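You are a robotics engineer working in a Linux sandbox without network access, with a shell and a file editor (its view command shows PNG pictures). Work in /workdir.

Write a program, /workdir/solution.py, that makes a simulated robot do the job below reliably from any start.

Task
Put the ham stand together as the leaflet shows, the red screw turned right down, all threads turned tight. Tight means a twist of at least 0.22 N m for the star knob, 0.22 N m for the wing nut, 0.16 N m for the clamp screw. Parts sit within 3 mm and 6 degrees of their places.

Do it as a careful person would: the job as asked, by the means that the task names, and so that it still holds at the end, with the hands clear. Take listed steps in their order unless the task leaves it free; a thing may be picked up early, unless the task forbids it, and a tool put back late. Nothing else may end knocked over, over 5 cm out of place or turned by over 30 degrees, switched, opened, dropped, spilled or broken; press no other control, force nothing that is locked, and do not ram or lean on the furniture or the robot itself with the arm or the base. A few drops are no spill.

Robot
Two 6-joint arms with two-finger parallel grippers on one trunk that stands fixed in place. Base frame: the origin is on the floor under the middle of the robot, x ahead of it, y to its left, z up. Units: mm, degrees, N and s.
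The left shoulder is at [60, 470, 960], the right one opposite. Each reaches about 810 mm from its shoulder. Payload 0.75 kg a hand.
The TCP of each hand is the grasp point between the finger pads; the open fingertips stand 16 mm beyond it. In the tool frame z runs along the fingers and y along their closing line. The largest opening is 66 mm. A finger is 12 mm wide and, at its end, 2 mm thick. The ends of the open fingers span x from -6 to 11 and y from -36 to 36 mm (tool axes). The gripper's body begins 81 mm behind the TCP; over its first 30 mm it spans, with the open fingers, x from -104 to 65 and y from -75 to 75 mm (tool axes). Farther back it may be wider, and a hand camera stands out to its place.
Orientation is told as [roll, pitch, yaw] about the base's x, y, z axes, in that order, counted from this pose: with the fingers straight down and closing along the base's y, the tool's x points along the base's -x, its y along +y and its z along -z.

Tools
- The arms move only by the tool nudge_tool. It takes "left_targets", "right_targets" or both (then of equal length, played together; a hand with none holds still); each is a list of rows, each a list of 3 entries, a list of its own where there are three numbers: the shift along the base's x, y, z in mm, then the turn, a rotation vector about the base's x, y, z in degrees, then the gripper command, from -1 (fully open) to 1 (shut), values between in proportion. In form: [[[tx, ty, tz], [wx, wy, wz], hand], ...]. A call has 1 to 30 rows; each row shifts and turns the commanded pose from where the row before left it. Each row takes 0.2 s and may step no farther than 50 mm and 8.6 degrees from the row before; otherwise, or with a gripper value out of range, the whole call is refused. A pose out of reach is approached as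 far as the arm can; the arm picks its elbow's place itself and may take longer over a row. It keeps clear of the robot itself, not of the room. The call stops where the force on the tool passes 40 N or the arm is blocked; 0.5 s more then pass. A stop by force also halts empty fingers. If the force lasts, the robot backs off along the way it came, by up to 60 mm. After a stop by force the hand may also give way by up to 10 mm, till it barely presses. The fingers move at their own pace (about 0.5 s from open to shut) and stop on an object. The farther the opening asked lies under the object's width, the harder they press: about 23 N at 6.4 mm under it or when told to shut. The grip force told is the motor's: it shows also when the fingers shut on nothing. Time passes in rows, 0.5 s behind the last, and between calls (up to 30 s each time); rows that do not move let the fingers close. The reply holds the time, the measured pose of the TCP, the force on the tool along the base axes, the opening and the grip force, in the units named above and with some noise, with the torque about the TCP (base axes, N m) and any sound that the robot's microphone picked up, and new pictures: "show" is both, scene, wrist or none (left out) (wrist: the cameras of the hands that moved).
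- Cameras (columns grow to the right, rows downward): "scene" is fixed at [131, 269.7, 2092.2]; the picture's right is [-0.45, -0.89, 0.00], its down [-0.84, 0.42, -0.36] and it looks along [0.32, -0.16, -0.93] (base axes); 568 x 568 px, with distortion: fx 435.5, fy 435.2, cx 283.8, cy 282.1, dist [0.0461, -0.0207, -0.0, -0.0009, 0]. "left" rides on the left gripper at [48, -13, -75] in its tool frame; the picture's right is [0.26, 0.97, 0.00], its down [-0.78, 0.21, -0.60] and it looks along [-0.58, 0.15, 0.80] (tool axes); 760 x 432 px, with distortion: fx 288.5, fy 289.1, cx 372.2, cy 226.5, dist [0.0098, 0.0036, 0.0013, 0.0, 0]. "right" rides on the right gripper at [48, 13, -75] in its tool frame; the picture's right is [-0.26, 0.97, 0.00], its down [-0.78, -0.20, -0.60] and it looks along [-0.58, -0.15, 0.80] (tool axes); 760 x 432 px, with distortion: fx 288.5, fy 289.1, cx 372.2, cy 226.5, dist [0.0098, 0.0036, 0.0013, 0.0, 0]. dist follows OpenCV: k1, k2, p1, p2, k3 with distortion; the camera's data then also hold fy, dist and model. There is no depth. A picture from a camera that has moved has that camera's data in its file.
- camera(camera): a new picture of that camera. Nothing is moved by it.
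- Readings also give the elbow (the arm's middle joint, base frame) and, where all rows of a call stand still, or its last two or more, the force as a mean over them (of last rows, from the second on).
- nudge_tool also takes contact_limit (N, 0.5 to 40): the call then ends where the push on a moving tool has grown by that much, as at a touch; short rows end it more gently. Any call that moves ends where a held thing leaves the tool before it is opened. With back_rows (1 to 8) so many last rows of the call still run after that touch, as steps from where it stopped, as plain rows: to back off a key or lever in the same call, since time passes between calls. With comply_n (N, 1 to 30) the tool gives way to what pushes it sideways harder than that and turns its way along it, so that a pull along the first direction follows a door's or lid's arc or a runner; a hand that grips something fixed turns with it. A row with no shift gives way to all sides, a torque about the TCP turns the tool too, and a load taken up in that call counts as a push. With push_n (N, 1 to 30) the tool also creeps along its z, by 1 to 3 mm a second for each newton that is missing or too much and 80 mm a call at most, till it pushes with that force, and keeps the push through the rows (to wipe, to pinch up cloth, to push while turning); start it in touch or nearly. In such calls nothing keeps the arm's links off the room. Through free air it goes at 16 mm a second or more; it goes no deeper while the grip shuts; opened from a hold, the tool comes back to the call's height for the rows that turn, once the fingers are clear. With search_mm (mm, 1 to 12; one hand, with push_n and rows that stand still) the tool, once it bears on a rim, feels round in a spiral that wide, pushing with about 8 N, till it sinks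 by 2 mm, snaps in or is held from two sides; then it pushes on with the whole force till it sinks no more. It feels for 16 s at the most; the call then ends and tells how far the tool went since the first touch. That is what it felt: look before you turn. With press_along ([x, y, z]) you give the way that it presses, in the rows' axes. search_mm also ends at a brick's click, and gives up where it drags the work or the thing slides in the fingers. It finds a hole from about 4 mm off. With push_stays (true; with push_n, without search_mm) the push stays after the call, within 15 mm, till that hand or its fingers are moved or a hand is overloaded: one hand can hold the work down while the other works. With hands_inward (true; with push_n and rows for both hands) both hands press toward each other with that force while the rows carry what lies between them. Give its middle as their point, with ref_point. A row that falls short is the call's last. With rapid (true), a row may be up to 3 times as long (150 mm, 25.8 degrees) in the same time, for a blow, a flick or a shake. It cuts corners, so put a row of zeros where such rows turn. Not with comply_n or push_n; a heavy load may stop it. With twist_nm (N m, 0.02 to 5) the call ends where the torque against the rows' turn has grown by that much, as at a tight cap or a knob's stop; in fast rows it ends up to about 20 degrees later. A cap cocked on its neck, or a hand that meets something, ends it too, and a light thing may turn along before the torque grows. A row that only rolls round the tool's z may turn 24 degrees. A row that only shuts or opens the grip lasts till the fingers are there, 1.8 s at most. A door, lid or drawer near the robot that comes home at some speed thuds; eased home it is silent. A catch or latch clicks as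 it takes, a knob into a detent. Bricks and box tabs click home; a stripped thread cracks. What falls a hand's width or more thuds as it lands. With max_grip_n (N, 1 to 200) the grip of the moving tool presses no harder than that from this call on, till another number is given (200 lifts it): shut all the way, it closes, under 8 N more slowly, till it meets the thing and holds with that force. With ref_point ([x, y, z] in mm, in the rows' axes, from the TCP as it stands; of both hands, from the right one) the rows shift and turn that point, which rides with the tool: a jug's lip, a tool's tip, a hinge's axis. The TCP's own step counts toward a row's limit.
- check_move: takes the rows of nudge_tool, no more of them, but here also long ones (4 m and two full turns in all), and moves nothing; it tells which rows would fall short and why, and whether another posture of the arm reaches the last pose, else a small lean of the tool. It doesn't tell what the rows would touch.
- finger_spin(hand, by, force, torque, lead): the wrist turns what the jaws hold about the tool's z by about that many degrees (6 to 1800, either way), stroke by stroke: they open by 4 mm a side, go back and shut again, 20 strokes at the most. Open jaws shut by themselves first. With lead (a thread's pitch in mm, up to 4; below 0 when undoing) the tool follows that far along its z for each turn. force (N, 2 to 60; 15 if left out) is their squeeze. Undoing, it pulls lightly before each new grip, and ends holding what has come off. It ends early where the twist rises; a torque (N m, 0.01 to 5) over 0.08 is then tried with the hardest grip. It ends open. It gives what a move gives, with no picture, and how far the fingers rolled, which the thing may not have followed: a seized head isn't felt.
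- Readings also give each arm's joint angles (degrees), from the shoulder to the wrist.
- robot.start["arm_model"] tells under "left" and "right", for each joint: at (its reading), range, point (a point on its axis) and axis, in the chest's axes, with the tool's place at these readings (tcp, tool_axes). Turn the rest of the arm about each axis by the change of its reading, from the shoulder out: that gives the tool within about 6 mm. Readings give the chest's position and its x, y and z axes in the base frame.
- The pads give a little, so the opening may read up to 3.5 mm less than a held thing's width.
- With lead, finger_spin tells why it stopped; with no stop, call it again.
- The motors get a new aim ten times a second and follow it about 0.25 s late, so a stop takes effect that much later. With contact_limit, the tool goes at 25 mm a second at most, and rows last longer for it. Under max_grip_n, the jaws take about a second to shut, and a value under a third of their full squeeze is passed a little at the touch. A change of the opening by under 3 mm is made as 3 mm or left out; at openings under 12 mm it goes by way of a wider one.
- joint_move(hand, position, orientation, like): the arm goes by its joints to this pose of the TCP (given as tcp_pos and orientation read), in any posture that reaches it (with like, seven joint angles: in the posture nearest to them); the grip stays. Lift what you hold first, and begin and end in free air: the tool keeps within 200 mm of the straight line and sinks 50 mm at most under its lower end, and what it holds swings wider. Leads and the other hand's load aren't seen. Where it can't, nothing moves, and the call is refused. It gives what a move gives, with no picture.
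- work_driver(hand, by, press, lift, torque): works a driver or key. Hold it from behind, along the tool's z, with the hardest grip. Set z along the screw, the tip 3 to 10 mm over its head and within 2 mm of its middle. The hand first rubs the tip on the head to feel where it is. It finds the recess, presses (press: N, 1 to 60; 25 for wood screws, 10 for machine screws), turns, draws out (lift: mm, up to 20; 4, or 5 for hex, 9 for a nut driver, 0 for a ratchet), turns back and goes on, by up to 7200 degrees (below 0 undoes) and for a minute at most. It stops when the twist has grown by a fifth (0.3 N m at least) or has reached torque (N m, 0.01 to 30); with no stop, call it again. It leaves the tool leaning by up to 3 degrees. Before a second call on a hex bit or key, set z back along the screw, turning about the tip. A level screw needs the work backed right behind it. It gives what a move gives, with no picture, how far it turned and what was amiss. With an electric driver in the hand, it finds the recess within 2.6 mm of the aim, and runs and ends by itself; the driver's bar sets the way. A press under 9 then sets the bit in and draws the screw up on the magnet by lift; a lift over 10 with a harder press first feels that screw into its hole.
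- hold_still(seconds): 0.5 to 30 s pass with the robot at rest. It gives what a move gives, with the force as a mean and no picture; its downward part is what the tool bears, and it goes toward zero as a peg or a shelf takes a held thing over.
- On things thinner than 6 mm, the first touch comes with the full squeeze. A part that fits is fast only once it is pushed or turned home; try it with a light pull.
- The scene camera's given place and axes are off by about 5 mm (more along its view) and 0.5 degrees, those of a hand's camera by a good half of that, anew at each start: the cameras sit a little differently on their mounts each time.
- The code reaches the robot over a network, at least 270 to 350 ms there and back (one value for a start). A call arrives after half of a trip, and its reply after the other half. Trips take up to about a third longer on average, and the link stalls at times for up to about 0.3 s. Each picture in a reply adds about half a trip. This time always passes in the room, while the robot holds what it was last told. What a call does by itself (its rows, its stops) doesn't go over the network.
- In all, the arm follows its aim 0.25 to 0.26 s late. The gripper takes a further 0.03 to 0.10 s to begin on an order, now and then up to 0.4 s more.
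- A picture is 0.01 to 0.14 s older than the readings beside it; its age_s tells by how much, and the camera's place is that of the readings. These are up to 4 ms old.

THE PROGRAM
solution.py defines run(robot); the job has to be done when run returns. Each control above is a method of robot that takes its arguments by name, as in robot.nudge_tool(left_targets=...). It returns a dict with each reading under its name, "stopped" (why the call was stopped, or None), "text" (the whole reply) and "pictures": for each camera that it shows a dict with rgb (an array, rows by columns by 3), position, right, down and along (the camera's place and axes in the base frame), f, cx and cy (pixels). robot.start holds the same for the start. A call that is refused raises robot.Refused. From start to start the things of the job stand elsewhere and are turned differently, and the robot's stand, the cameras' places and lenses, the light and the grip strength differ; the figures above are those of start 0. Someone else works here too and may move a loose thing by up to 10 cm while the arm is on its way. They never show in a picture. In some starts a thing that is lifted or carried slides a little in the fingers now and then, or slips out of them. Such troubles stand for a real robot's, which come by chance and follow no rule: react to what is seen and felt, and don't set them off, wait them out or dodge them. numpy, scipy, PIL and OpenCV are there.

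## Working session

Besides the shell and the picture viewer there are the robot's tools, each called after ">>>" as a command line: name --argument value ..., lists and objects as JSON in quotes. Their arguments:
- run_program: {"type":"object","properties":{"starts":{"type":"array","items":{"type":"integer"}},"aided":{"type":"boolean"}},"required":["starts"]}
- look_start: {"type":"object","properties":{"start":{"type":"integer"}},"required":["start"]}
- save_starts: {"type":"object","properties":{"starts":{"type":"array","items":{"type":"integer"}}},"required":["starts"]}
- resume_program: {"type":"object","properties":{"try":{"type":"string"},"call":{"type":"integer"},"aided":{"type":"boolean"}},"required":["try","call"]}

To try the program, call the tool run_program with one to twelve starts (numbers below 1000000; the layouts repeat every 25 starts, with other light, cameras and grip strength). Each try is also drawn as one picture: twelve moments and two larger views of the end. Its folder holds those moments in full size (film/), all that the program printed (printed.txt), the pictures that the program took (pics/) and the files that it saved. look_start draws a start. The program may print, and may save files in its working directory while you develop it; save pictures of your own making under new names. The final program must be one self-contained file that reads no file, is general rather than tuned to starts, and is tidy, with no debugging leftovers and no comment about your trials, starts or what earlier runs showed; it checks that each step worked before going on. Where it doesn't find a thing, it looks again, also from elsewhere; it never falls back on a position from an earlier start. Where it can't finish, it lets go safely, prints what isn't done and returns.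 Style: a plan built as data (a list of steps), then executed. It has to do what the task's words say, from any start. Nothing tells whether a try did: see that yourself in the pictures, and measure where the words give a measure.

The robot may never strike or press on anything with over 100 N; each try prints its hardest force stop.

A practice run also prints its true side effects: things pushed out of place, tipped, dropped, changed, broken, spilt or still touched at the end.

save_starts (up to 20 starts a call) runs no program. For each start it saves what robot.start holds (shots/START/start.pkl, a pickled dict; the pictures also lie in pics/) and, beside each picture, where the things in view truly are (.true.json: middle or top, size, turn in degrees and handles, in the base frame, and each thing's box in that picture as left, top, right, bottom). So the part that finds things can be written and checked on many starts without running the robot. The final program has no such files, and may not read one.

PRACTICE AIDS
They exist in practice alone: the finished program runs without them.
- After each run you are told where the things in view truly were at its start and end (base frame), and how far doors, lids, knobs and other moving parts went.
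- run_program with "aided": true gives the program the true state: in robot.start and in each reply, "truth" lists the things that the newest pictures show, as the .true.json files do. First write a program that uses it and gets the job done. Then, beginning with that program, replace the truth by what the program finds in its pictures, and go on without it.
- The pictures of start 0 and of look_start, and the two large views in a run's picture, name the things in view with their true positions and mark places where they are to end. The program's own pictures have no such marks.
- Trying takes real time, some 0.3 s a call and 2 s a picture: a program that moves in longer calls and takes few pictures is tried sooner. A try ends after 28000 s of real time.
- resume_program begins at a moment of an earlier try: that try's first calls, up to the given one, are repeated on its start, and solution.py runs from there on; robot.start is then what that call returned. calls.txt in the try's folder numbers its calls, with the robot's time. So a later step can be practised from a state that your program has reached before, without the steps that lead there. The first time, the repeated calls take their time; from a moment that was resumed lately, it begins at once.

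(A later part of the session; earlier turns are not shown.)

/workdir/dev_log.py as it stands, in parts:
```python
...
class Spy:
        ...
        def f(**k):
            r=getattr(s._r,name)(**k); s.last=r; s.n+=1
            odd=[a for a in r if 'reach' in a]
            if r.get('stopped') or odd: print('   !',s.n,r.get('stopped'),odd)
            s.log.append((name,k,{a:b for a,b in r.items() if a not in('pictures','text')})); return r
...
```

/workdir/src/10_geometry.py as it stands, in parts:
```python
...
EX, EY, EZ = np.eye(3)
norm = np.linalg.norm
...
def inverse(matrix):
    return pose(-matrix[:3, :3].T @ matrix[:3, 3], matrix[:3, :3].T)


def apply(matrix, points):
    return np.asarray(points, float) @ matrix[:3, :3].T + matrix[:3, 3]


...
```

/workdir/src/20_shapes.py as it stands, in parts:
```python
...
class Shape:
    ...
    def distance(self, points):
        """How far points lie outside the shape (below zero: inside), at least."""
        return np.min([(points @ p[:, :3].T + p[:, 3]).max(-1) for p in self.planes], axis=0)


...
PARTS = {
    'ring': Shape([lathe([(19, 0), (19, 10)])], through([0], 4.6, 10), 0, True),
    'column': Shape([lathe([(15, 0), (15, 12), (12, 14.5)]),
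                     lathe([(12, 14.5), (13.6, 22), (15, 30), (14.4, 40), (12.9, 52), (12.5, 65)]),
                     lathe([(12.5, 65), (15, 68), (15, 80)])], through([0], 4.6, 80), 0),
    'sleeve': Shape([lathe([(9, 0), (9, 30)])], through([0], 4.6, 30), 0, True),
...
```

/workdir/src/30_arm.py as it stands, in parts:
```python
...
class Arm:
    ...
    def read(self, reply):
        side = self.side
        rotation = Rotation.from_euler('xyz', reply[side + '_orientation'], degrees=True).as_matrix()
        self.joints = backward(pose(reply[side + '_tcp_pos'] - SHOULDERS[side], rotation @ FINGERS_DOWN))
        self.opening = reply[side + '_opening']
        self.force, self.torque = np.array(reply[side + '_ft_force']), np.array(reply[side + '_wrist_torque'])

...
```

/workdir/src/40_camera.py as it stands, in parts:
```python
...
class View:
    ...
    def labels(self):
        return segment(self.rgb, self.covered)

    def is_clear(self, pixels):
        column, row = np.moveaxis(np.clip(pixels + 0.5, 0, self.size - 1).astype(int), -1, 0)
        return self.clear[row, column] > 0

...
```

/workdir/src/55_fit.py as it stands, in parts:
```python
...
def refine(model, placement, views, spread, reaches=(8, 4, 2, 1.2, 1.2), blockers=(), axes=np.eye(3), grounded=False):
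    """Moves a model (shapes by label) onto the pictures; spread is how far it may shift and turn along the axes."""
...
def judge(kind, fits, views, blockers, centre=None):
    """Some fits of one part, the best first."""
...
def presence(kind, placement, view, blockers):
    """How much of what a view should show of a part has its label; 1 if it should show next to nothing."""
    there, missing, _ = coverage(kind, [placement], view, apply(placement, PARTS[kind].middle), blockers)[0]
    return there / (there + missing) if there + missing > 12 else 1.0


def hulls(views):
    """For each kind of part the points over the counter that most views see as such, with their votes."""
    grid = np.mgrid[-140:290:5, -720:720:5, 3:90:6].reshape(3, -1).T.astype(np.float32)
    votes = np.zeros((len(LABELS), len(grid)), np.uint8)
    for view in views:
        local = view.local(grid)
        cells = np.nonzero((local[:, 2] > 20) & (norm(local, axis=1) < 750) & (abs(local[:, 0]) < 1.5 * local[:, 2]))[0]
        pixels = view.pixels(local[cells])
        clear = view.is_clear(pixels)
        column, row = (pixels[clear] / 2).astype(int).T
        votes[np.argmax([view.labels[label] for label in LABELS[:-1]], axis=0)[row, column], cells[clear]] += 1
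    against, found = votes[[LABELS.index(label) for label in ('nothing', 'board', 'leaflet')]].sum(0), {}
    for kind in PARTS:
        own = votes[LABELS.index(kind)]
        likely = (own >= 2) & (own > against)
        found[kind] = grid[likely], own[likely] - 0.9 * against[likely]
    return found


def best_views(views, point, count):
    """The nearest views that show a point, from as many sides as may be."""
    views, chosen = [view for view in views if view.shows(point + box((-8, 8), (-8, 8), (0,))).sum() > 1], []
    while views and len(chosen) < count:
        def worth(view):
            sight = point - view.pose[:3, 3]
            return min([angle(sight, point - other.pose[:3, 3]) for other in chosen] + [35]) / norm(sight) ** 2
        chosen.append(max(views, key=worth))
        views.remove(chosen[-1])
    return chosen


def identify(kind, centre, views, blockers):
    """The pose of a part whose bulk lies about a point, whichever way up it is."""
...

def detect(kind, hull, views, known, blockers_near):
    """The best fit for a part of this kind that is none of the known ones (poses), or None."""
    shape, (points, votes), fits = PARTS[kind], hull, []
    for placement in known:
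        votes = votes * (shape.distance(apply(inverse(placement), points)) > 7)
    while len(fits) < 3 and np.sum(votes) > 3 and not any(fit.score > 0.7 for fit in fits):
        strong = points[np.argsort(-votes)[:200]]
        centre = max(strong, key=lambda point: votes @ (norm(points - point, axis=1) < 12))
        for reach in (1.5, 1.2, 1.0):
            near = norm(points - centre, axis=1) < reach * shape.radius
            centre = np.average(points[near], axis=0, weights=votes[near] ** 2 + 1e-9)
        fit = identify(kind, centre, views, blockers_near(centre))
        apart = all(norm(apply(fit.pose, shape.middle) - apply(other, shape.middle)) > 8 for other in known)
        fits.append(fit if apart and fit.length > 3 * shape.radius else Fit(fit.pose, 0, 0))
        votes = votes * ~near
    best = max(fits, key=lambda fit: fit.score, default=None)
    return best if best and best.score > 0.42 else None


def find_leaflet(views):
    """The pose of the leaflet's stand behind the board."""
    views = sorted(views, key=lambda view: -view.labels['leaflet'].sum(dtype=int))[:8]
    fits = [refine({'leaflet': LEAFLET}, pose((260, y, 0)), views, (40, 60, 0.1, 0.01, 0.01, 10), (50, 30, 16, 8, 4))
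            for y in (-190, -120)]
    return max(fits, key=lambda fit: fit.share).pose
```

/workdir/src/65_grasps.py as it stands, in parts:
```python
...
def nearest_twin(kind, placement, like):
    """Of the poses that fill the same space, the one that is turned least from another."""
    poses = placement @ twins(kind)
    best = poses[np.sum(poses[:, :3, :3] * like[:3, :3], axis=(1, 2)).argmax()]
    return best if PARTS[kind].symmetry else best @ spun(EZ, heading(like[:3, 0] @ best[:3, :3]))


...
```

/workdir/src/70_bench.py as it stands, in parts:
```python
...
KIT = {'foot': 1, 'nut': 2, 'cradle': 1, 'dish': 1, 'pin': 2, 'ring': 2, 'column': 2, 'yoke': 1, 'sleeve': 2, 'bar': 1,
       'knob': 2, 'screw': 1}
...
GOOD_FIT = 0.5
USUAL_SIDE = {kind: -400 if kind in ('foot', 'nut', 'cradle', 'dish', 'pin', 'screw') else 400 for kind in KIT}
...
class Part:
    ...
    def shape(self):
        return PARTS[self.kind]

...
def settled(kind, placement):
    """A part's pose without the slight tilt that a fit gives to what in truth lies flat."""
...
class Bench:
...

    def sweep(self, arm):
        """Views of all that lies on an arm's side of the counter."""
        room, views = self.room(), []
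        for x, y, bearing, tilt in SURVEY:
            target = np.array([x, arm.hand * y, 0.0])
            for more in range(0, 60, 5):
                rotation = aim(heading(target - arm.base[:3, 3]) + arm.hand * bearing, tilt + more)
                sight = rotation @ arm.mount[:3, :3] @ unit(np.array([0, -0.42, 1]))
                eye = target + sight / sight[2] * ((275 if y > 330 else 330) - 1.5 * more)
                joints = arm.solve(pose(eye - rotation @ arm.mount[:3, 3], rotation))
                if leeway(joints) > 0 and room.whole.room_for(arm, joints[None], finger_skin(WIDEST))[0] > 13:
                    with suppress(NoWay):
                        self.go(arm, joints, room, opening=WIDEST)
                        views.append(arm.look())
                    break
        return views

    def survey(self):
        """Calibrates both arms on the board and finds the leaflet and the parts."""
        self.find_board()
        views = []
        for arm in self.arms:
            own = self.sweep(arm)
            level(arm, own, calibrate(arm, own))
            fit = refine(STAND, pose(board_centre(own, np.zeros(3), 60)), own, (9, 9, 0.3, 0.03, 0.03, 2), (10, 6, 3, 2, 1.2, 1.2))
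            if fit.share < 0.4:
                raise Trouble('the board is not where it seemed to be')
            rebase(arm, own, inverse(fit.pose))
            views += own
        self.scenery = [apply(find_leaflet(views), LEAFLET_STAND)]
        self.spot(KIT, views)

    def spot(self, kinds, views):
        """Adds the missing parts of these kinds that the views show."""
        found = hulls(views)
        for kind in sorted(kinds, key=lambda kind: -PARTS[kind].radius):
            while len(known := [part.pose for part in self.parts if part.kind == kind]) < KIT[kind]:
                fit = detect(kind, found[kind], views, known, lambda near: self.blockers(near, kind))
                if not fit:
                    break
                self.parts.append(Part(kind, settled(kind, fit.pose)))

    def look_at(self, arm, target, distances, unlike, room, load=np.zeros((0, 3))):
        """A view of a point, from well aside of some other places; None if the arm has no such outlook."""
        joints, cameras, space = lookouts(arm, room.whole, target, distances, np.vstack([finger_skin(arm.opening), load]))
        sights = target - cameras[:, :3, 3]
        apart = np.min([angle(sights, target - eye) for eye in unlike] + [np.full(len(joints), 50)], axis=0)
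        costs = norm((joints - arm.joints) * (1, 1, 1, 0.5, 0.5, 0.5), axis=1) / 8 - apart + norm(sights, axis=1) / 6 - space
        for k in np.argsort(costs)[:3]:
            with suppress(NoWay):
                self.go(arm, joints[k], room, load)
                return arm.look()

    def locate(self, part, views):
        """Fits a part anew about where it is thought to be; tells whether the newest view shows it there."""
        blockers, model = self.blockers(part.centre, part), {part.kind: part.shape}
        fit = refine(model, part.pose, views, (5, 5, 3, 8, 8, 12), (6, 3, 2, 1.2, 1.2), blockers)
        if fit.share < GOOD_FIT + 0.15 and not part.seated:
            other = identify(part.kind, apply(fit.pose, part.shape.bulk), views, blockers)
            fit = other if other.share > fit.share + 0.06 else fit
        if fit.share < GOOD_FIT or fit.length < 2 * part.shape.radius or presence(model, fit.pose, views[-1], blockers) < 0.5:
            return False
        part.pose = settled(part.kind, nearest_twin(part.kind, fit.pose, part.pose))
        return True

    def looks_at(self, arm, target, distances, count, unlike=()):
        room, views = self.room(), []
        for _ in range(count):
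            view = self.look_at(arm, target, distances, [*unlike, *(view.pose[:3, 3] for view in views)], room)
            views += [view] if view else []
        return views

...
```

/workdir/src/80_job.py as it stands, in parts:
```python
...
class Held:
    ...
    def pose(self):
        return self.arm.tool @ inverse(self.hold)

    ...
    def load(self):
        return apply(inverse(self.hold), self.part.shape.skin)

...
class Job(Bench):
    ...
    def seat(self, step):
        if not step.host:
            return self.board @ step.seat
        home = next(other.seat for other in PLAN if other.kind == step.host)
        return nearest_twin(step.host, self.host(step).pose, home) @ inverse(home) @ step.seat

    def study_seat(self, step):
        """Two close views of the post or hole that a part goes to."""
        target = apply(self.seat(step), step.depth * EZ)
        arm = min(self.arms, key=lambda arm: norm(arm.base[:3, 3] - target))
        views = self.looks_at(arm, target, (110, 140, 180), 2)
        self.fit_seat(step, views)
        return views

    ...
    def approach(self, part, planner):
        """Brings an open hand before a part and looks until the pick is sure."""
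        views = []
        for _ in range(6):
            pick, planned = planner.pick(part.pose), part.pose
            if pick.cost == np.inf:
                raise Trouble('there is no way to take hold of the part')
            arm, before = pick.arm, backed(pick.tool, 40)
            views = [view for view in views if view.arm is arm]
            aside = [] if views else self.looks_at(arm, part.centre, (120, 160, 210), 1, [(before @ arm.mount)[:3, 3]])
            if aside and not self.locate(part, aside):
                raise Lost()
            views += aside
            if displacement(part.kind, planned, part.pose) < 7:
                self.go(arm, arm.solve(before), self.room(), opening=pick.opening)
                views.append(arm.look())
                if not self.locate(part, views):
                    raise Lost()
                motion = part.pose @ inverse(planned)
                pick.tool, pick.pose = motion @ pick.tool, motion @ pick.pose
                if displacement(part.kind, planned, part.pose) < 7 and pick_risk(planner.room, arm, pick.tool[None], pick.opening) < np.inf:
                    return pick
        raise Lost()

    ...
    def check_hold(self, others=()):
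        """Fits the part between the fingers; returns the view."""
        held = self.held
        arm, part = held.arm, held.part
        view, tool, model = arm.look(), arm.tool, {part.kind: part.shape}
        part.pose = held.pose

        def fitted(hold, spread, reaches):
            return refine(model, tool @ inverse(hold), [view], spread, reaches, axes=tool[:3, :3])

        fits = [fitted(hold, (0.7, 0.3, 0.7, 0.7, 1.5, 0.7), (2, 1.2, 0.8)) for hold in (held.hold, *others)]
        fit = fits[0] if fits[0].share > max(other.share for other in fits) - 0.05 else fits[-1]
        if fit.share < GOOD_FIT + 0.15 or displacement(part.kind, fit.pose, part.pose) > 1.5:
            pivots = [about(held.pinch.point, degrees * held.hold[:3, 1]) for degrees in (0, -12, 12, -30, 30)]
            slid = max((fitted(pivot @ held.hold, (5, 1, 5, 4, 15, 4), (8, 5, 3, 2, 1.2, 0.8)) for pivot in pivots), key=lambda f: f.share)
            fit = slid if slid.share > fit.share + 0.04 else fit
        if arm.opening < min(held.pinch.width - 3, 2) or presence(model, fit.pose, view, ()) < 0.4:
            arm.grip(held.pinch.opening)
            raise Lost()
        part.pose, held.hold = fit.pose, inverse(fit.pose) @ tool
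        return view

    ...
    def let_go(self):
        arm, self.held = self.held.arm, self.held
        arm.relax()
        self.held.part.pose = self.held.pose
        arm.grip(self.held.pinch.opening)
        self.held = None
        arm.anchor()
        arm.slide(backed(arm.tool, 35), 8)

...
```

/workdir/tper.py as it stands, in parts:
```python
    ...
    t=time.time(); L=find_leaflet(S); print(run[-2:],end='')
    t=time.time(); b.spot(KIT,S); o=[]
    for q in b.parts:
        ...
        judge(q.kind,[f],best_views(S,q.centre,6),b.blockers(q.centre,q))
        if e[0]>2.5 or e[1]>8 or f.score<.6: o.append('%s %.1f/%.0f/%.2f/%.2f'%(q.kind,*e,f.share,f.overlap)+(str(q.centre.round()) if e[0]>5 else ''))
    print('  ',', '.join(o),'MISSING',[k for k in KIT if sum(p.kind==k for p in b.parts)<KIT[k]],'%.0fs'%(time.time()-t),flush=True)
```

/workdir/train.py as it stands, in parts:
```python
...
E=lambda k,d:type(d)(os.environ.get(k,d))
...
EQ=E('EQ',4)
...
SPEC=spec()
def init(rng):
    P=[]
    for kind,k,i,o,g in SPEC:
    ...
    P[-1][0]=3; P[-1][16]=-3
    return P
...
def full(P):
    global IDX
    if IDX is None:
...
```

View /workdir/view/a.png

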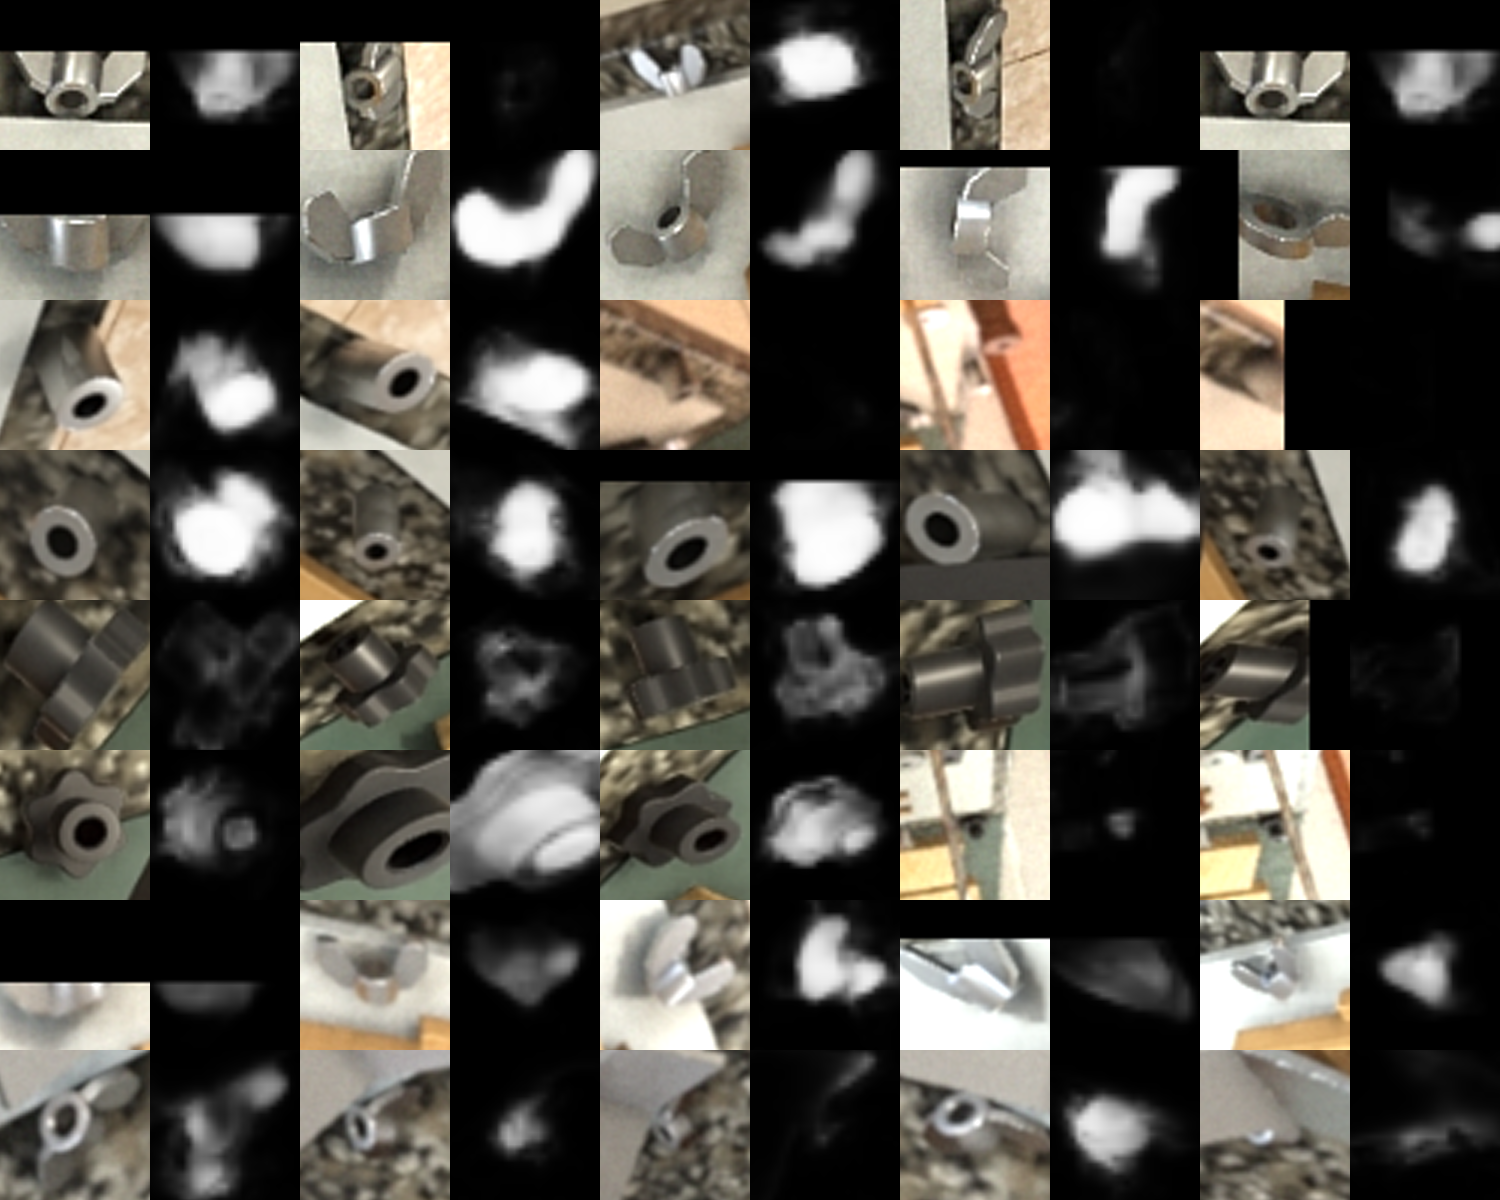

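```bash
cd /workdir && cat train.py export.py train1.log; ls data | wc -l; du -sh data; nproc; free -m; lscpu | grep -i -E 'model name|flags' | cut -c1-1500
```

```text
# usage: train.py OUT STEPS LR [INIT] ; data/*.jpg (RGB order) + *.png labels
import os,sys; os.environ['OPENBLAS_NUM_THREADS']='1'
import numpy as np,cv2,glob,pickle,time
from scipy.linalg.blas import sgemm
cv2.setNumThreads(1); F=np.float32
E=lambda k,d:type(d)(os.environ.get(k,d))
CH=eval(E('CH','(24,48,64,80,80)')); MIX=np.array([[.55,4,-2.5],[.55,-4,-2.5],[.55,0,5]],F)
EQ=E('EQ',4)
def expand(W,kind):
    """W: (k,k,in,out/EQ) -> matrix (k*k*in, out); kinds: first (plain input), mid, head (plain output)"""
    if kind=='bias': return np.tile(W,EQ)
    if kind=='hb': return W
    if kind=='head': return np.tile(W[0,0],(EQ,1))
    f=np.concatenate([np.rot90(W if kind=='first' else np.roll(W,r*W.shape[2]//EQ,2),r) for r in range(EQ)],3)
    if kind=='first': f=f.reshape(3,2,3,2,4,-1).transpose(0,2,1,3,4,5)
    return f.reshape(-1,f.shape[-1])
def spec():
    S=[('first',6,4,CH[0],1)]
    blk=lambda c:[('mid',3,c,c,1),('mid',1,c,c,.3)]
    for a,b in zip(CH,CH[1:]): S+=[('mid',1,a,b,.7)]+blk(b)
    S+=blk(CH[-1])
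    for l in range(len(CH)-2,-1,-1): S+=[('mid',1,CH[l+1],CH[l],.4)]+blk(CH[l])+([('head',1,CH[l],17,.1)] if l<3 else [])
    return S
SPEC=spec()
def init(rng):
    P=[]
    for kind,k,i,o,g in SPEC:
        sh=(k,k,i//EQ,o) if kind=='head' else (k,k,i,o//EQ); P+=[rng.normal(0,g*(2/i/k/k)**.5,sh).astype(F),np.zeros(sh[3],F)]
    P[-1][0]=3; P[-1][16]=-3
    return P
IDX=None
def full(P):
    global IDX
    if IDX is None:
        ar=lambda p:np.arange(p.size).reshape(p.shape); IDX=[(expand(ar(P[2*j]),s[0]),expand(ar(P[2*j+1]),'hb' if s[0]=='head' else 'bias')) for j,s in enumerate(SPEC)]
    return [np.vstack([P[2*j].ravel()[a],P[2*j+1][b]]) for j,(a,b) in enumerate(IDX)]
def gather(G,P):
    out=[]
    for j,(a,b) in enumerate(IDX): out+=[np.bincount(a.ravel(),G[j][:-1].ravel()).reshape(P[2*j].shape).astype(F),np.bincount(b,G[j][-1]).astype(F)]
    return out
def up(x): return cv2.resize(x,None,fx=2,fy=2,interpolation=cv2.INTER_LINEAR)
K4=np.array([.25,.75,.75,.25],F)
def upT(g): return np.ascontiguousarray(cv2.sepFilter2D(g,-1,K4,K4,anchor=(1,1),borderType=cv2.BORDER_REPLICATE)[::2,::2])
def s2d(x): h,w,c=x.shape; return x.reshape(h//2,2,w//2,2*c).transpose(0,2,1,3).reshape(h//2,w//2,4*c)
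def d2s(x): h,w,c=x.shape; return x.reshape(h,w,2,c//2).transpose(0,2,1,3).reshape(2*h,2*w,c//4)
def padded(x):
    h,w,c=x.shape; p=np.zeros((h+3,w+2,c),F); p[1:h+1,1:w+1]=x; return p.reshape(-1,c)
def corr(p,Ws,h,w,bias):
    n=h*(w+2); y=np.empty((n,Ws[0].shape[1]),F); y[:]=bias
    for a in range(0,n,1500):
        b=min(n,a+1500)
        for k in range(9): o=k//3*(w+2)+k%3; sgemm(1.,Ws[k].T,p[a+o:b+o].T,1.,y[a:b].T,overwrite_c=1)
    return y.reshape(h,w+2,-1)[:,:w]
def conv(x,W):
    h,w,c=x.shape; p=padded(x); Ws=W[:-1].reshape(9,c,-1); y=np.maximum(corr(p,Ws,h,w,W[-1]),0)
    def back(g,G,need=True):
        g=g*(y>0); q=padded(g); n=h*(w+2); gq=q[w+3:w+3+n]; Gs=G[:-1].reshape(9,c,-1)
        for a in range(0,n,1000):
            b=min(n,a+1000)
            for k in range(9): o=k//3*(w+2)+k%3; Gs[k]+=p[a+o:b+o].T@gq[a:b]
        G[-1]+=np.ones(n,F)@gq
        if need: return corr(q,np.ascontiguousarray(Ws[::-1].transpose(0,2,1)),h,w,0)
    return y,back
def lin(x,W,relu=False):
    h,w,c=x.shape; f=x.reshape(-1,c); y=f@W[:-1]+W[-1]
    if relu: np.maximum(y,0,out=y)
    def back(g,G):
        g=g.reshape(h*w,-1)
        if relu: g=g*(y>0)
        G[:-1]+=f.T@g; G[-1]+=np.ones(len(g),F)@g; return (g@W[:-1].T).reshape(h,w,c)
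    return y.reshape(h,w,-1),back
def nconv(x,W):
    c=x.shape[2]; r=1/np.sqrt(np.einsum('ijk,ijk->ij',x,x)[...,None]/F(c)+F(.1)); u=x*r; y,b=conv(u,W)
    def back(g,G): g=b(g,G); return (g-u*(np.einsum('ijk,ijk->ij',g,u)[...,None]/F(c)))*r
    return y,back
NORM=E('NORM',1)
def net(x,P):
    B=[]; it=iter(P); M=[]
    def do(f,x,*a): y,b=f(x,next(it),*a); B.append(b); return y
    block=lambda x:x+do(lin,do(nconv if NORM else conv,x))
    x=do(conv,s2d(x)); S=[]
    for _ in CH[1:]:
        S.append(x); m=np.maximum(np.maximum(x[::2,::2],x[1::2,::2]),np.maximum(x[::2,1::2],x[1::2,1::2])); M.append((x,m)); x=block(do(lin,m))
    x=block(x); y=None
    for l in range(len(S)-1,-1,-1):
        x=block(S[l]+up(do(lin,x)))
        if l<3: y=do(lin,x)+(0 if y is None else up(y))
    def back(gy,G):
        Z=list(zip(B,G))
        def un(g,*a): b,Gi=Z.pop(); return b(g,Gi,*a)
        K=[]; g=0
        for l in range(len(S)):
            if l<3: g=g+un(gy); gy=upT(gy)
            g=g+un(un(g)); K.append(g); g=un(upT(g))
        g=g+un(un(g))
        for _ in S:
            g=un(g+un(un(g))); x,m=M.pop(); k=K.pop(); h,w,c=m.shape
            g=k+((x.reshape(h,2,w,2,c)==m[:,None,:,None])*g[:,None,:,None]).reshape(x.shape)
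        un(g,False)
    return y,back
def prep(rgb,mask):
    x=cv2.log((rgb.astype(F)+12)/100)@MIX if E('LOG',1) else rgb.astype(F)/64-1.5
    return np.dstack([x*(mask==0)[...,None],mask.astype(F)])
class Data:
    def __init__(s,files,rng):
        s.rng=rng; s.I=[np.fromfile(f,np.uint8) for f in files]; s.L=[np.fromfile(f[:-3]+'png',np.uint8) for f in files]; s.spots=[[] for _ in range(17)]; s.sprites=[[] for _ in range(13)]
        for i,f in enumerate(files):
            L=cv2.imdecode(s.L[i],0); C=np.where(L<64,L&15,99); im=None; boost=1 if '_start' in f and f.split('/')[-1][:3]<='012' else 2
            for k in range(17):
                y,x=np.nonzero(C[::2,::2]==k if k<16 else (L[::2,::2]&(16+64+128))==16)
                if len(y)<6: continue
                for j in rng.integers(len(y),size=boost*int(np.clip(len(y)**.5/6,1,8))): s.spots[k].append((i,2*x[j],2*y[j]))
                if 0<k<13 and len(y)>150:
                    n,cc,st,_=cv2.connectedComponentsWithStats((C==k).astype(np.uint8))
                    for c in range(1,n):
                        x0,y0,w,h,ar=st[c]
                        if ar<600 or x0<4 or y0<4 or x0+w>756 or y0+h>428: continue
                        win=np.s_[y0-3:y0+h+3,x0-3:x0+w+3]; m=(cc[win]==c).astype(np.uint8); ring=cv2.dilate(m,np.ones((3,3)))>m
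                        if np.mean((C[win][ring]!=0)&(C[win][ring]<13)|(C[win][ring]==99))>.12: continue
                        if im is None: im=cv2.imdecode(s.I[i],1)
                        s.sprites[k].append((im[win].copy(),L[win]*m))
        if E('VERB',0): print('spots',[len(a) for a in s.spots],'sprites',[len(a) for a in s.sprites],flush=True)
        p=np.ones(17); p[0]=5; p[9]=2.5; p[14]=2; p[15]=.5; p[16]=1.5; s.p=p/p.sum()
    def sample(s,N=E('N',160),plain=False):
        r=s.rng; k=r.choice(17,p=s.p); i,x,y=s.spots[k][r.integers(len(s.spots[k]))]; im=cv2.imdecode(s.I[i],1); L=cv2.imdecode(s.L[i],0)
        def aff(x,y,sc,to,an):
            M=cv2.getRotationMatrix2D((float(x),float(y)),an,sc); M[:,2]+=to-np.array([x,y])
            if r.random()<.5: M[0]*=-1; M[0,2]+=2*to[0]
            return M
        sc=np.exp(r.normal(.05,.2)) if r.random()<.85 else r.uniform(1.3,2.5); M=aff(x,y,sc,r.uniform(N/5,N*.8,2),r.uniform(0,360) if r.random()<.6 else r.normal(0,10))
        im=cv2.warpAffine(im,M,(N,N),flags=cv2.INTER_CUBIC,borderMode=cv2.BORDER_REPLICATE).astype(F); L=cv2.warpAffine(L,M,(N,N),flags=cv2.INTER_NEAREST,borderValue=128)
        g0=im[L<128].mean()/110 if (L<128).any() else 1
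        for _ in range(0 if plain else r.choice([0,0,0,0,1,1,2])):
            k=r.integers(1,13); a,b=s.sprites[k][r.integers(len(s.sprites[k]))]; sc=np.exp(r.uniform(-.3,.6)); sc=min(sc,200/max(b.shape)); M=aff(b.shape[1]/2,b.shape[0]/2,sc,r.uniform(20,N-20,2),r.uniform(0,360))
            a=cv2.warpAffine(a,M,(N,N),flags=cv2.INTER_CUBIC,borderMode=cv2.BORDER_REPLICATE).astype(F)*F(g0**.5*r.uniform(.75,1.2)); al=cv2.warpAffine((b>0).astype(F),M,(N,N))
            if sc>1.2: al=np.clip((cv2.GaussianBlur(al,(0,0),.45*sc)-.5)*sc*1.2+.5,0,1)
            b=k+16*(cv2.warpAffine(((b&16)>0).astype(F),M,(N,N))>.5); m=(al>.5)&(L<128); L[m]=b[m]; im+=(a-im)*cv2.GaussianBlur(al,(0,0),.6)[...,None]
        if r.random()<.12 and not plain:
            for _ in range(r.integers(1,3)): c=r.uniform(30,N-30,2); an=r.uniform(0,7); cv2.fillConvexPoly(L,np.array([c]+[c+400*np.array([np.cos(an+d),np.sin(an+d)]) for d in(0,r.uniform(.4,1.2))]).astype(np.int32),128)
        gain=cv2.resize(np.exp(r.normal(0,.08,(3,3))).astype(F),(N,N),interpolation=cv2.INTER_CUBIC)[...,None]*np.exp(r.normal(0,.02,3)+r.normal(0,.15)).astype(F)
        im=cv2.pow(np.maximum(im,0)/128,float(np.exp(r.normal(0,.1))))*128*gain
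        if r.random()<.3: im=cv2.GaussianBlur(im,(0,0),r.uniform(.4,1.1))
        if r.random()<.5: im+=r.standard_normal((N,N,1),F)*F(r.uniform(0,5))
        return np.clip(im,0,255),L
def lossgrad(y,L):
    h,w,_=y.shape; Q=s2d(L[...,None]).reshape(-1,4); y=y.reshape(-1,17); n=len(y); ok=(Q<64).all(1); C=Q&15; T=np.zeros((n,17),F); ar=np.arange(n)
    for j in range(4): T[ar,C[:,j]]+=.25
    T[:,16]=((Q&16)>0).mean(1); small=((C>0)&(C!=13)&(C!=15)).any(1); lab=(L&31)[::2,::2]*((L&15)!=15)[::2,::2]
    edge=cv2.morphologyEx(lab,cv2.MORPH_GRADIENT,np.ones((3,3),np.uint8)).ravel()>0
    wt=(ok*(1+1.5*small+2.5*edge)).astype(F)/n; z=np.ascontiguousarray(y[:,:16].T); z-=z.max(0); e=np.exp(z); S=e.sum(0); g=np.empty((n,17),F); g[:,:16]=(e/S).T
    g[:,16]=p=1/(1+np.exp(-np.clip(y[:,16],-30,30))); l=wt@(np.log(S)-np.einsum('ij,ji->i',T[:,:16],z)); l2=-wt@np.log(np.maximum(1-abs(p-T[:,16]),1e-6))
    g-=T; g*=wt[:,None]; g[:,16]*=1.5; return np.array([l,l2]),g.reshape(h,w,17)
def ortho(M):
    X=M.T if M.shape[0]>M.shape[1] else M; X=X/(np.linalg.norm(X)+1e-9)
    for _ in range(5): A=X@X.T; X=3.4445*X+(-4.775*A+2.0315*A@A)@X
    return X.T if M.shape[0]>M.shape[1] else X
def quant(W,step):
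    s=max(np.sqrt((W**2).mean())*step*(1 if W.size>3000 else .5 if W.size>1000 else .2 if W.ndim>1 else .1),abs(W).max()/127,1e-6); return (np.round(W/s)*s).astype(F),s
if __name__=='__main__':
    import multiprocessing as mp
    out,steps,lr0=sys.argv[1],int(sys.argv[2]),float(sys.argv[3]); rng=np.random.default_rng(int(time.time())); P=pickle.load(open(sys.argv[4],'rb')) if len(sys.argv)>4 else init(rng)
    files=sorted(glob.glob('/workdir/data/*.jpg')); hold=E('HOLD','start27,start40').split(','); D=Data([f for f in files if not any(h in f for h in hold)],rng); QS=E('Q',0.); EV=E('EV',500); NB=E('NB',12)
    DV=Data([f for f in files if any(h in f for h in hold)] or files[::20],np.random.default_rng(0)); VAL=[DV.sample(256,True) for _ in range(150)]; VAL=[(a.astype(np.uint8),b) for a,b in VAL]; del DV
    def grads(Pq,n):
        U=full(Pq); G=[0*u for u in U]; L=0
        for _ in range(n): im,lab=D.sample(); y,back=net(prep(im,lab>=128),U); l,g=lossgrad(y,lab); back(g,G); L+=l/NB
        return gather(G,Pq),L
    def worker(c):
        D.rng=np.random.default_rng(os.getpid())
        while True: c.send(grads(c.recv(),NB//2))
    two=E('TWO',0)
    if two: c1,c2=mp.Pipe(); mp.Process(target=worker,args=(c2,),daemon=True).start()
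    M=[0*p for p in P]; V=[0*p for p in P]; acc=np.zeros(2); t0=time.time(); gn=1; print('params',sum(p.size for p in P),flush=True)
    for t in range(1,steps+1):
        Pq=[quant(p,QS)[0] for p in P] if QS else P
        if two: c1.send(Pq); G,l=grads(Pq,NB//2); G2,l2=c1.recv(); G=[a+b for a,b in zip(G,G2)]; l=l+l2
        else: G,l=grads(Pq,NB)
        acc+=l; lr=lr0*min(1,t/100)*min(1,1.4*(1-t/steps)+.01); n=sum((g**2).sum() for g in G)**.5; gn=.98*gn+.02*min(n,3*gn) if t>1 else n; c=min(1,2*gn/n)
        for i,(p,g,m,v) in enumerate(zip(P,G,M,V)):
            g*=c; m*=.92; m+=.08*g; v*=.99; v+=.01*g*g; u=m/(np.sqrt(v/(1-.99**t))+1e-9)
            if p.ndim>1:
                if SPEC[i//2][0]!='head': z=(.92*m+.08*g).reshape(-1,p.shape[3]); u=(ortho(z)*(.25*max(z.shape)**.5)).reshape(p.shape)
                p*=1-lr*E('WD',.05)
            p-=F(lr)*u
        if t%EV==0: U=full(Pq); print(t,(acc/EV).round(4),np.mean([lossgrad(net(prep(a,b>=128),U)[0],b)[0] for a,b in VAL],0).round(4),int(time.time()-t0),flush=True); acc[:]=0; pickle.dump(P,open(out,'wb'))
    pickle.dump(P,open(out,'wb'))
import sys,pickle,lzma,base64,textwrap,numpy as np
from train import quant
P=pickle.load(open(sys.argv[1],'rb')); step=float(sys.argv[2]); b=b''
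for W in P:
    Q,s=quant(W,step); b+=np.float32([*(1,1,1,*W.shape)[-4:],s]).tobytes()+np.round(Q/s).astype(np.int8).tobytes()
z=lzma.compress(b,filters=[dict(id=lzma.FILTER_LZMA2,preset=9|lzma.PRESET_EXTREME,lc=0,lp=0,pb=0)]); t=base64.b85encode(z).decode()
open('/workdir/src/99_weights.py','w').write('\n\n# The U-net\'s weights: 8-bit matrices, packed with LZMA and written in base 85.\nWEIGHTS = """\n'+'\n'.join(t[i:i+120] for i in range(0,len(t),120))+'\n"""\n'); print(len(b),len(t))
params 107217
2000 [1.1855 0.0708] [0.4678 0.0297] 379
4000 [0.8613 0.0467] [0.4155 0.0238] 731
6000 [0.7773 0.0425] [0.3448 0.024 ] 1067
8000 [0.7374 0.0378] [0.3352 0.024 ] 1442
10000 [0.7132 0.0379] [0.3248 0.0207] 1977
12000 [0.7008 0.0374] [0.3466 0.0209] 2523
14000 [0.6665 0.0354] [0.3218 0.0205] 2985
16000 [0.6279 0.0343] [0.293  0.0178] 3300
18000 [0.6078 0.0338] [0.3073 0.0243] 3600
20000 [0.5853 0.032 ] [0.2761 0.0206] 3871
22000 [0.5577 0.0304] [0.2608 0.017 ] 4170
24000 [0.5281 0.0285] [0.2461 0.0123] 4466
26000 [0.5076 0.0276] [0.2292 0.0131] 4767
28000 [0.4841 0.0271] [0.2284 0.0124] 5067
30000 [0.4562 0.0259] [0.21   0.0134] 5387
32000 [0.432  0.0251] [0.1882 0.0139] 5707
34000 [0.4018 0.0233] [0.1803 0.0104] 6021
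36000 [0.3783 0.0224] [0.1649 0.0095] 6314
2542
144M	data
2
               total        used        free      shared  buff/cache   available
Mem:            3984         354        3231          13         632        3630
Swap:              0           0           0bash: lscpu: command not found
```

```bash
cd /workdir && grep -l "train.py" /tmp/bash_jobs.*/*/* 2>/dev/null | head; ls /tmp/bash_jobs.*/ | tail -3; ls /tmp/bash_jobs.*/$(ls /tmp/bash_jobs.*/ | tail -1); python - <<'E'
import pickle,numpy as np
P=pickle.load(open('/workdir/net1.pkl','rb'))
print([(p.shape,round(float(p.std()),3)) for p in P[::2]])
E
```

```text
1fcb74197e4e
3c232fb1a288
pid
stderr
stdout
waiter
[((6, 6, 4, 6), 0.145), ((1, 1, 24, 12), 0.182), ((3, 3, 48, 12), 0.115), ((1, 1, 48, 12), 0.106), ((1, 1, 48, 16), 0.108), ((3, 3, 64, 16), 0.109), ((1, 1, 64, 16), 0.093), ((1, 1, 64, 20), 0.102), ((3, 3, 80, 20), 0.113), ((1, 1, 80, 20), 0.104), ((1, 1, 80, 20), 0.096), ((3, 3, 80, 20), 0.124), ((1, 1, 80, 20), 0.112), ((3, 3, 80, 20), 0.119), ((1, 1, 80, 20), 0.124), ((1, 1, 80, 20), 0.071), ((3, 3, 80, 20), 0.128), ((1, 1, 80, 20), 0.148), ((1, 1, 80, 16), 0.072), ((3, 3, 64, 16), 0.119), ((1, 1, 64, 16), 0.154), ((1, 1, 16, 17), 0.054), ((1, 1, 64, 12), 0.072), ((3, 3, 48, 12), 0.129), ((1, 1, 48, 12), 0.138), ((1, 1, 12, 17), 0.053), ((1, 1, 48, 6), 0.081), ((3, 3, 24, 6), 0.141), ((1, 1, 24, 6), 0.145), ((1, 1, 6, 17), 0.09)]
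```

```bash
cd /workdir && python - <<'E'
s=open('train.py').read()
s=s.replace("E('CH','(24,48,64,80,80)')","E('CH','(24,56,96,112,112)')")
s=s.replace("p[9]=2.5; p[14]=2;","p[9]=3; p[6]=1.6; p[3]=1.4; p[14]=2;")
s=s.replace("lr=lr0*min(1,t/100)*min(1,1.4*(1-t/steps)+.01);","lr=lr0*min(1,t/100)*min(1,E('DECAY',1.4)*(1-t/steps)+.01);")
s=s.replace("M=[0*p for p in P]; V=","EMA=[p.copy() for p in P]; M=[0*p for p in P]; V=")
s=s.replace("        if t%EV==0: U=full(Pq);","        for e,p in zip(EMA,P): e+=(p-e)*F(max(.003,1/t))\n        if t%EV==0: pickle.dump(EMA,open(out+'.ema','wb')); U=full(Pq if QS else EMA);")
open('train.py','w').write(s)
E
cat > widen.py <<'E'
from train import *
old=pickle.load(open(sys.argv[1],'rb')); P=init(np.random.default_rng(0))
for j,(kind,k,i,o,g) in enumerate(SPEC):
    W,b=old[2*j],old[2*j+1]; N=P[2*j]; N*=.15 if kind!='first' else 1
    if kind=='mid':
        V=N.reshape(k,k,EQ,-1,N.shape[3]); w=W.reshape(k,k,EQ,-1,W.shape[3]); V[...,w.shape[4]:]*=4; V[:,:,:,:w.shape[3],:w.shape[4]]=w*((w.shape[3]/V.shape[3])**.3 if k==3 else 1)
    else: N[:,:,:W.shape[2],:W.shape[3]]=W
    P[2*j+1][:len(b)]=b
pickle.dump(P,open(sys.argv[2],'wb'))
E
python widen.py net1.pkl net2_0.pkl && (TWO=1 NB=14 EV=2000 DECAY=1000 nohup nice -n 19 python train.py net2.pkl 400000 0.002 net2_0.pkl > train2.log 2>&1 &) ; sleep 60; cat train2.log; free -m
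```

```text
params 205871
               total        used        free      shared  buff/cache   available
Mem:            3984         787        2717          13         712        3197
Swap:              0           0           0
```

```bash
cd /workdir && python - <<'E'
s=open('src/55_fit.py').read()
a=s.index('def hulls('); b=s.index('def best_views(')
s=s[:a]+'''def hulls(views):
    """For each kind of part the points over the counter that the views see as such, with their votes."""
    grid = np.mgrid[-140:290:5, -720:720:5, 3:90:6].reshape(3, -1).T.astype(np.float32)
    votes, sights = np.zeros((len(grid), len(PARTS)), np.float32), np.zeros(len(grid), np.uint8)
    for view in views:
        local = view.local(grid)
        cells = np.nonzero((local[:, 2] > 20) & (norm(local, axis=1) < 750) & (abs(local[:, 0]) < 1.5 * local[:, 2]))[0]
        pixels = view.pixels(local[cells])
        clear = view.is_clear(pixels)
        cells, (column, row) = cells[clear], (pixels[clear] / 2).astype(int).T
        bare = sum(view.labels[label] / np.float32(255) for label in ('nothing', 'board', 'leaflet'))
        evidence = np.dstack([view.labels[kind] / np.float32(255) - 0.4 * bare - 0.05 for kind in PARTS])
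        votes[cells] += evidence[row, column] * np.minimum(350 / local[cells, 2:], 1.5)
        sights[cells] += 1
    votes[sights < 2] = 0
    return {kind: (grid[own > 0.2], own[own > 0.2]) for kind, own in zip(PARTS, votes.T)}


'''+s[b:]
a=s.index('def detect('); b=s.index('def find_leaflet(')
s=s[:a]+'''def likeliest(shape, points, votes):
    """The middle of the strongest cluster of votes."""
    centre = max(points[np.argsort(-votes)[:200]], key=lambda point: votes ** 2 @ (norm(points - point, axis=1) < 12))
    for reach in (1.5, 1.2, 1.0):
        near = norm(points - centre, axis=1) < reach * shape.radius
        centre = np.average(points[near], axis=0, weights=votes[near] ** 3 + 1e-9)
    return centre


'''+s[b:]
open('src/55_fit.py','w').write(s)
s=open('src/70_bench.py').read()
a=s.index('    def spot('); b=s.index('    def look_at(')
s=s[:a]+'''    def missing(self, kind):
        return KIT[kind] - sum(part.kind == kind for part in self.parts)

    def spot(self, kinds, views):
        """Adds the missing parts of these kinds that the views show, and looks more closely where they leave doubt."""
        found = hulls(views)
        for closely, kind in itertools.product((False, True), sorted(kinds, key=lambda kind: -PARTS[kind].radius)):
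            shape, (points, votes) = PARTS[kind], found[kind]
            for _ in range(4):
                known = [part for part in self.parts if part.kind == kind]
                for part in known:
                    votes = votes * (shape.distance(apply(inverse(part.pose), points)) > 9)
                if not self.missing(kind) or votes.sum() < 2:
                    break
                centre = likeliest(shape, points, votes)
                close = self.looks_at(centre, (170, 220), 3) if closely else []
                fit = identify(kind, centre, views + close, self.blockers(centre, kind))
                part = Part(kind, settled(kind, fit.pose))
                if fit.score > (0.45 if closely else 0.53) and all(norm(part.centre - other.centre) > 8 for other in known):
                    self.parts.append(part)
                else:
                    votes = votes * (norm(points - centre, axis=1) > 1.3 * shape.radius)

'''+s[b:]
a=s.index('    def locate(')
s=s[:a]+'''    def looks_at(self, target, distances, count, arm=None, unlike=()):
        arm = arm or min(self.arms, key=lambda arm: norm(arm.base[:3, 3] - target))
        room, views = self.room(), []
        for _ in range(count):
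            view = self.look_at(arm, target, distances, [*unlike, *(view.pose[:3, 3] for view in views)], room)
            views += [view] if view else []
        return views

    def locate(self, part, views):
        """Fits a part anew about where it is thought to be; tells whether the newest view shows it there."""
        kind, blockers = part.kind, self.blockers(part.centre, part)
        fit = refine({kind: part.shape}, part.pose, views, (5, 5, 3, 8, 8, 12), (6, 3, 2, 1.2, 1.2), blockers, grounded=not part.seated)
        fit, = judge(kind, [fit], views, blockers)
        if fit.score < GOOD_FIT + 0.2 and not part.seated:
            other = identify(kind, apply(fit.pose, part.shape.bulk), views, blockers)
            fit = other if other.score > fit.score + 0.03 else fit
        if fit.score < GOOD_FIT or presence(kind, fit.pose, views[-1], blockers) < 0.5:
            return False
        part.pose = settled(kind, nearest_twin(kind, fit.pose, part.pose))
        return True

    def search(self, kind, near=None):
        """Looks for missing parts of a kind: first round a place, then all over the counter, from other heights."""
        side = near[1] if near is not None else USUAL_SIDE[kind]
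        arms = sorted(self.arms, key=lambda arm: abs(arm.base[1, 3] - side))
        if near is not None:
            self.spot([kind], self.looks_at(near * (1, 1, 0) + 15 * EZ, (260, 320), 4))
        for lower, arm in itertools.product((50, 90), arms):
            if self.missing(kind):
                self.spot([kind], self.sweep(arm, lower))
'''
s=s.replace("def sweep(self, arm):","def sweep(self, arm, lower=0):").replace("else 330) - 1.5 * more)","else 330) - lower - 1.5 * more)")
s=s.replace("""        self.spot(KIT, views)
""","""        self.spot(KIT, views)
        for kind in filter(self.missing, KIT):
            self.search(kind)
""")
open('src/70_bench.py','w').write(s)
s=open('src/80_job.py').read()
s=s.replace("""        target = apply(self.seat(step), step.depth * EZ)
        arm = min(self.arms, key=lambda arm: norm(arm.base[:3, 3] - target))
        views = self.looks_at(arm, target, (110, 140, 180), 2)
""","""        views = self.looks_at(apply(self.seat(step), step.depth * EZ), (110, 140, 180), 2)
""")
s=s.replace("self.looks_at(arm, part.centre, (120, 160, 210), 1, [(before @ arm.mount)[:3, 3]])","self.looks_at(part.centre, (120, 160, 210), 1, arm, [(before @ arm.mount)[:3, 3]])")
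s=s.replace("presence(model, fit.pose, view, ())","presence(part.kind, fit.pose, view, ())")
s=s.replace("        arm, self.held = self.held.arm, self.held\n","        arm = self.held.arm\n")
open('src/80_job.py','w').write(s)
s=open('tper.py').read()
s=s.replace("t=time.time(); b.spot(KIT,S); o=[]","t=time.time(); o=[]; b.looks_at=lambda c,*a:o.append('LOOK%s'%c.round()) or best_views([v for v in V if v.arm and v.shot['kind']!='survey'],c,3); b.spot(KIT,S)")
s=s.replace("if e[0]>2.5 or e[1]>8 or f.score<.6:","if e[0]>3.5 or e[1]>15 or f.score<.45:")
open('tper.py','w').write(s)
E
export OPENBLAS_NUM_THREADS=1; (python tper.py 25,26,27,28,29,30 > ta.log 2>&1 & python tper.py 40,41,42,43,44,45 > tb.log 2>&1; wait); cat ta.log tb.log train2.log
```

```text
26   LOOK[-60. 573.  27.], pin 6.4/2/0.69/0.54[  70. -270.   39.] MISSING [] 13s
25   LOOK[-111. -348.   13.] MISSING [] 15s
27   LOOK[  70. -325.   55.], LOOK[  16. -401.   36.], LOOK[-119. -192.    8.], knob 6.4/11/0.45/0.65[123. 507.  16.], nut 1.3/17/0.18/0.32 MISSING [] 17s
28   LOOK[-114. -147.   10.], LOOK[ 41. 308.  54.], LOOK[-121.  461.   32.], nut 13.1/11/0.42/0.48[ -93. -441.   27.], ring 3.8/28/0.53/0.61, nut 0.4/5/0.30/0.49, sleeve 2.4/7/0.51/0.41 MISSING [] 16s
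29   LOOK[  2. 418.  50.], LOOK[ 20. 435.   8.], LOOK[-16. 399.  74.], LOOK[-99. 608.  14.], LOOK[ -91. -367.   18.], LOOK[180. 233.  24.], pin 6.6/2/0.62/0.54[  69. -270.   39.], nut 0.3/2/0.32/0.37, sleeve 0.2/0/0.46/0.40 MISSING [] 19s
30   LOOK[  87. -440.   38.], LOOK[ -99. -595.   12.], LOOK[117. 482.  49.], LOOK[-122.  431.   33.], nut 0.6/1/0.26/0.43, sleeve 0.8/0/0.27/0.24 MISSING [] 17s
40   LOOK[-87. 591.  17.], LOOK[-84. 559.  46.], LOOK[ 46. 578.  19.], LOOK[-81. 530.  68.], LOOK[ 45. 575.  20.], LOOK[ 38. 563.  47.], LOOK[ 59. 591.   3.], LOOK[ 32. 529.  65.], pin 7.8/0/0.67/0.56[  69. -271.   38.] MISSING ['nut', 'knob'] 18s
41   LOOK[ -90. -333.   18.], LOOK[ -88. -537.   19.], nut 0.1/2/0.44/0.42 MISSING [] 13s
42   LOOK[  86. -526.   17.] MISSING [] 14s
43   LOOK[-107. -146.   15.], LOOK[ 118. -521.   15.], LOOK[ 103. -506.   39.], LOOK[-105. -178.   42.], LOOK[-108.  263.   37.], LOOK[109. 208.  17.], LOOK[165. 238.  25.], nut 1.2/6/0.21/0.41, ring 0.5/2/0.37/0.45, sleeve 0.8/0/0.36/0.36 MISSING ['nut'] 20s
44   LOOK[-119.  -38.   11.], screw 99.0/99/0.69/0.69[ 107. -365.   22.] MISSING [] 15s
45   LOOK[  88. -232.   20.], LOOK[  78. -236.   32.], LOOK[-120. -264.   12.], nut 0.7/2/0.27/0.32, nut 0.5/3/0.18/0.33 MISSING [] 17s
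params 205871
```

```bash
cd /workdir && ls runs/012_start39 | head -20; ls runs/012_start39/pics | head -5; ls runs/012_start39/pics | wc -l; head -5 runs/012_start39/calls.txt; du -sh runs; df -h /workdir | tail -1; python - <<'E'
import pickle
D=pickle.load(open('/workdir/runs/012_start39/data.pkl','rb'))
print(D['start'].keys()); print(D['start']['truth'][:3]); print(D['shots'][30].keys())
E
```

```text
cal.pkl
cal2.pkl
calls.txt
data.pkl
film
film.png
leaf.pkl
leaf2.pkl
parts1.pkl
pics
printed.txt
solution.py
v000.png
v001.png
v002.png
v003.png
v004.png
v005.png
v006.png
v007.png
000_left.json
000_left.png
000_right.json
000_right.png
000_scene.json
116
1 0.2 s camera
2 1.8 s nudge_tool
3 3.3 s nudge_tool
4 7.2 s nudge_tool
5 10.6 s nudge_tool
1.8G	runs
/dev/vda        252G  3.6G   78G   5% /
dict_keys(['stopped', 'text', 'clock', 'left_tcp_pos', 'left_orientation', 'left_ft_force', 'left_wrist_torque', 'left_opening', 'left_grasp_force', 'left_joint angles', 'left_elbow', 'right_tcp_pos', 'right_orientation', 'right_ft_force', 'right_wrist_torque', 'right_opening', 'right_grasp_force', 'right_joint angles', 'right_elbow', 'chest position', 'chest axes', 'truth', 'arm_model', 'pictures'])
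[{'name': 'column foot ring', 'centre': [310.0, 338.0, 912.0], 'size': [38.0, 38.0, 10.0], 'yaw': 9.0, 'tilt': 23, 'foot_top_z': [899.0, 925.0]}, {'name': 'turned column', 'centre': [409.0, 470.0, 948.0], 'size': [29.0, 29.0, 80.0], 'yaw': -167.0, 'tilt': 0, 'foot_top_z': [908.0, 988.0]}, {'name': 'spacer sleeve', 'centre': [358.0, 622.0, 923.0], 'size': [18.0, 18.0, 30.0], 'yaw': -34.0, 'tilt': 0, 'foot_top_z': [908.0, 938.0]}]
dict_keys(['file', 'side', 'kind', 'opening', 'pic', 'truth', 'joints'])
```

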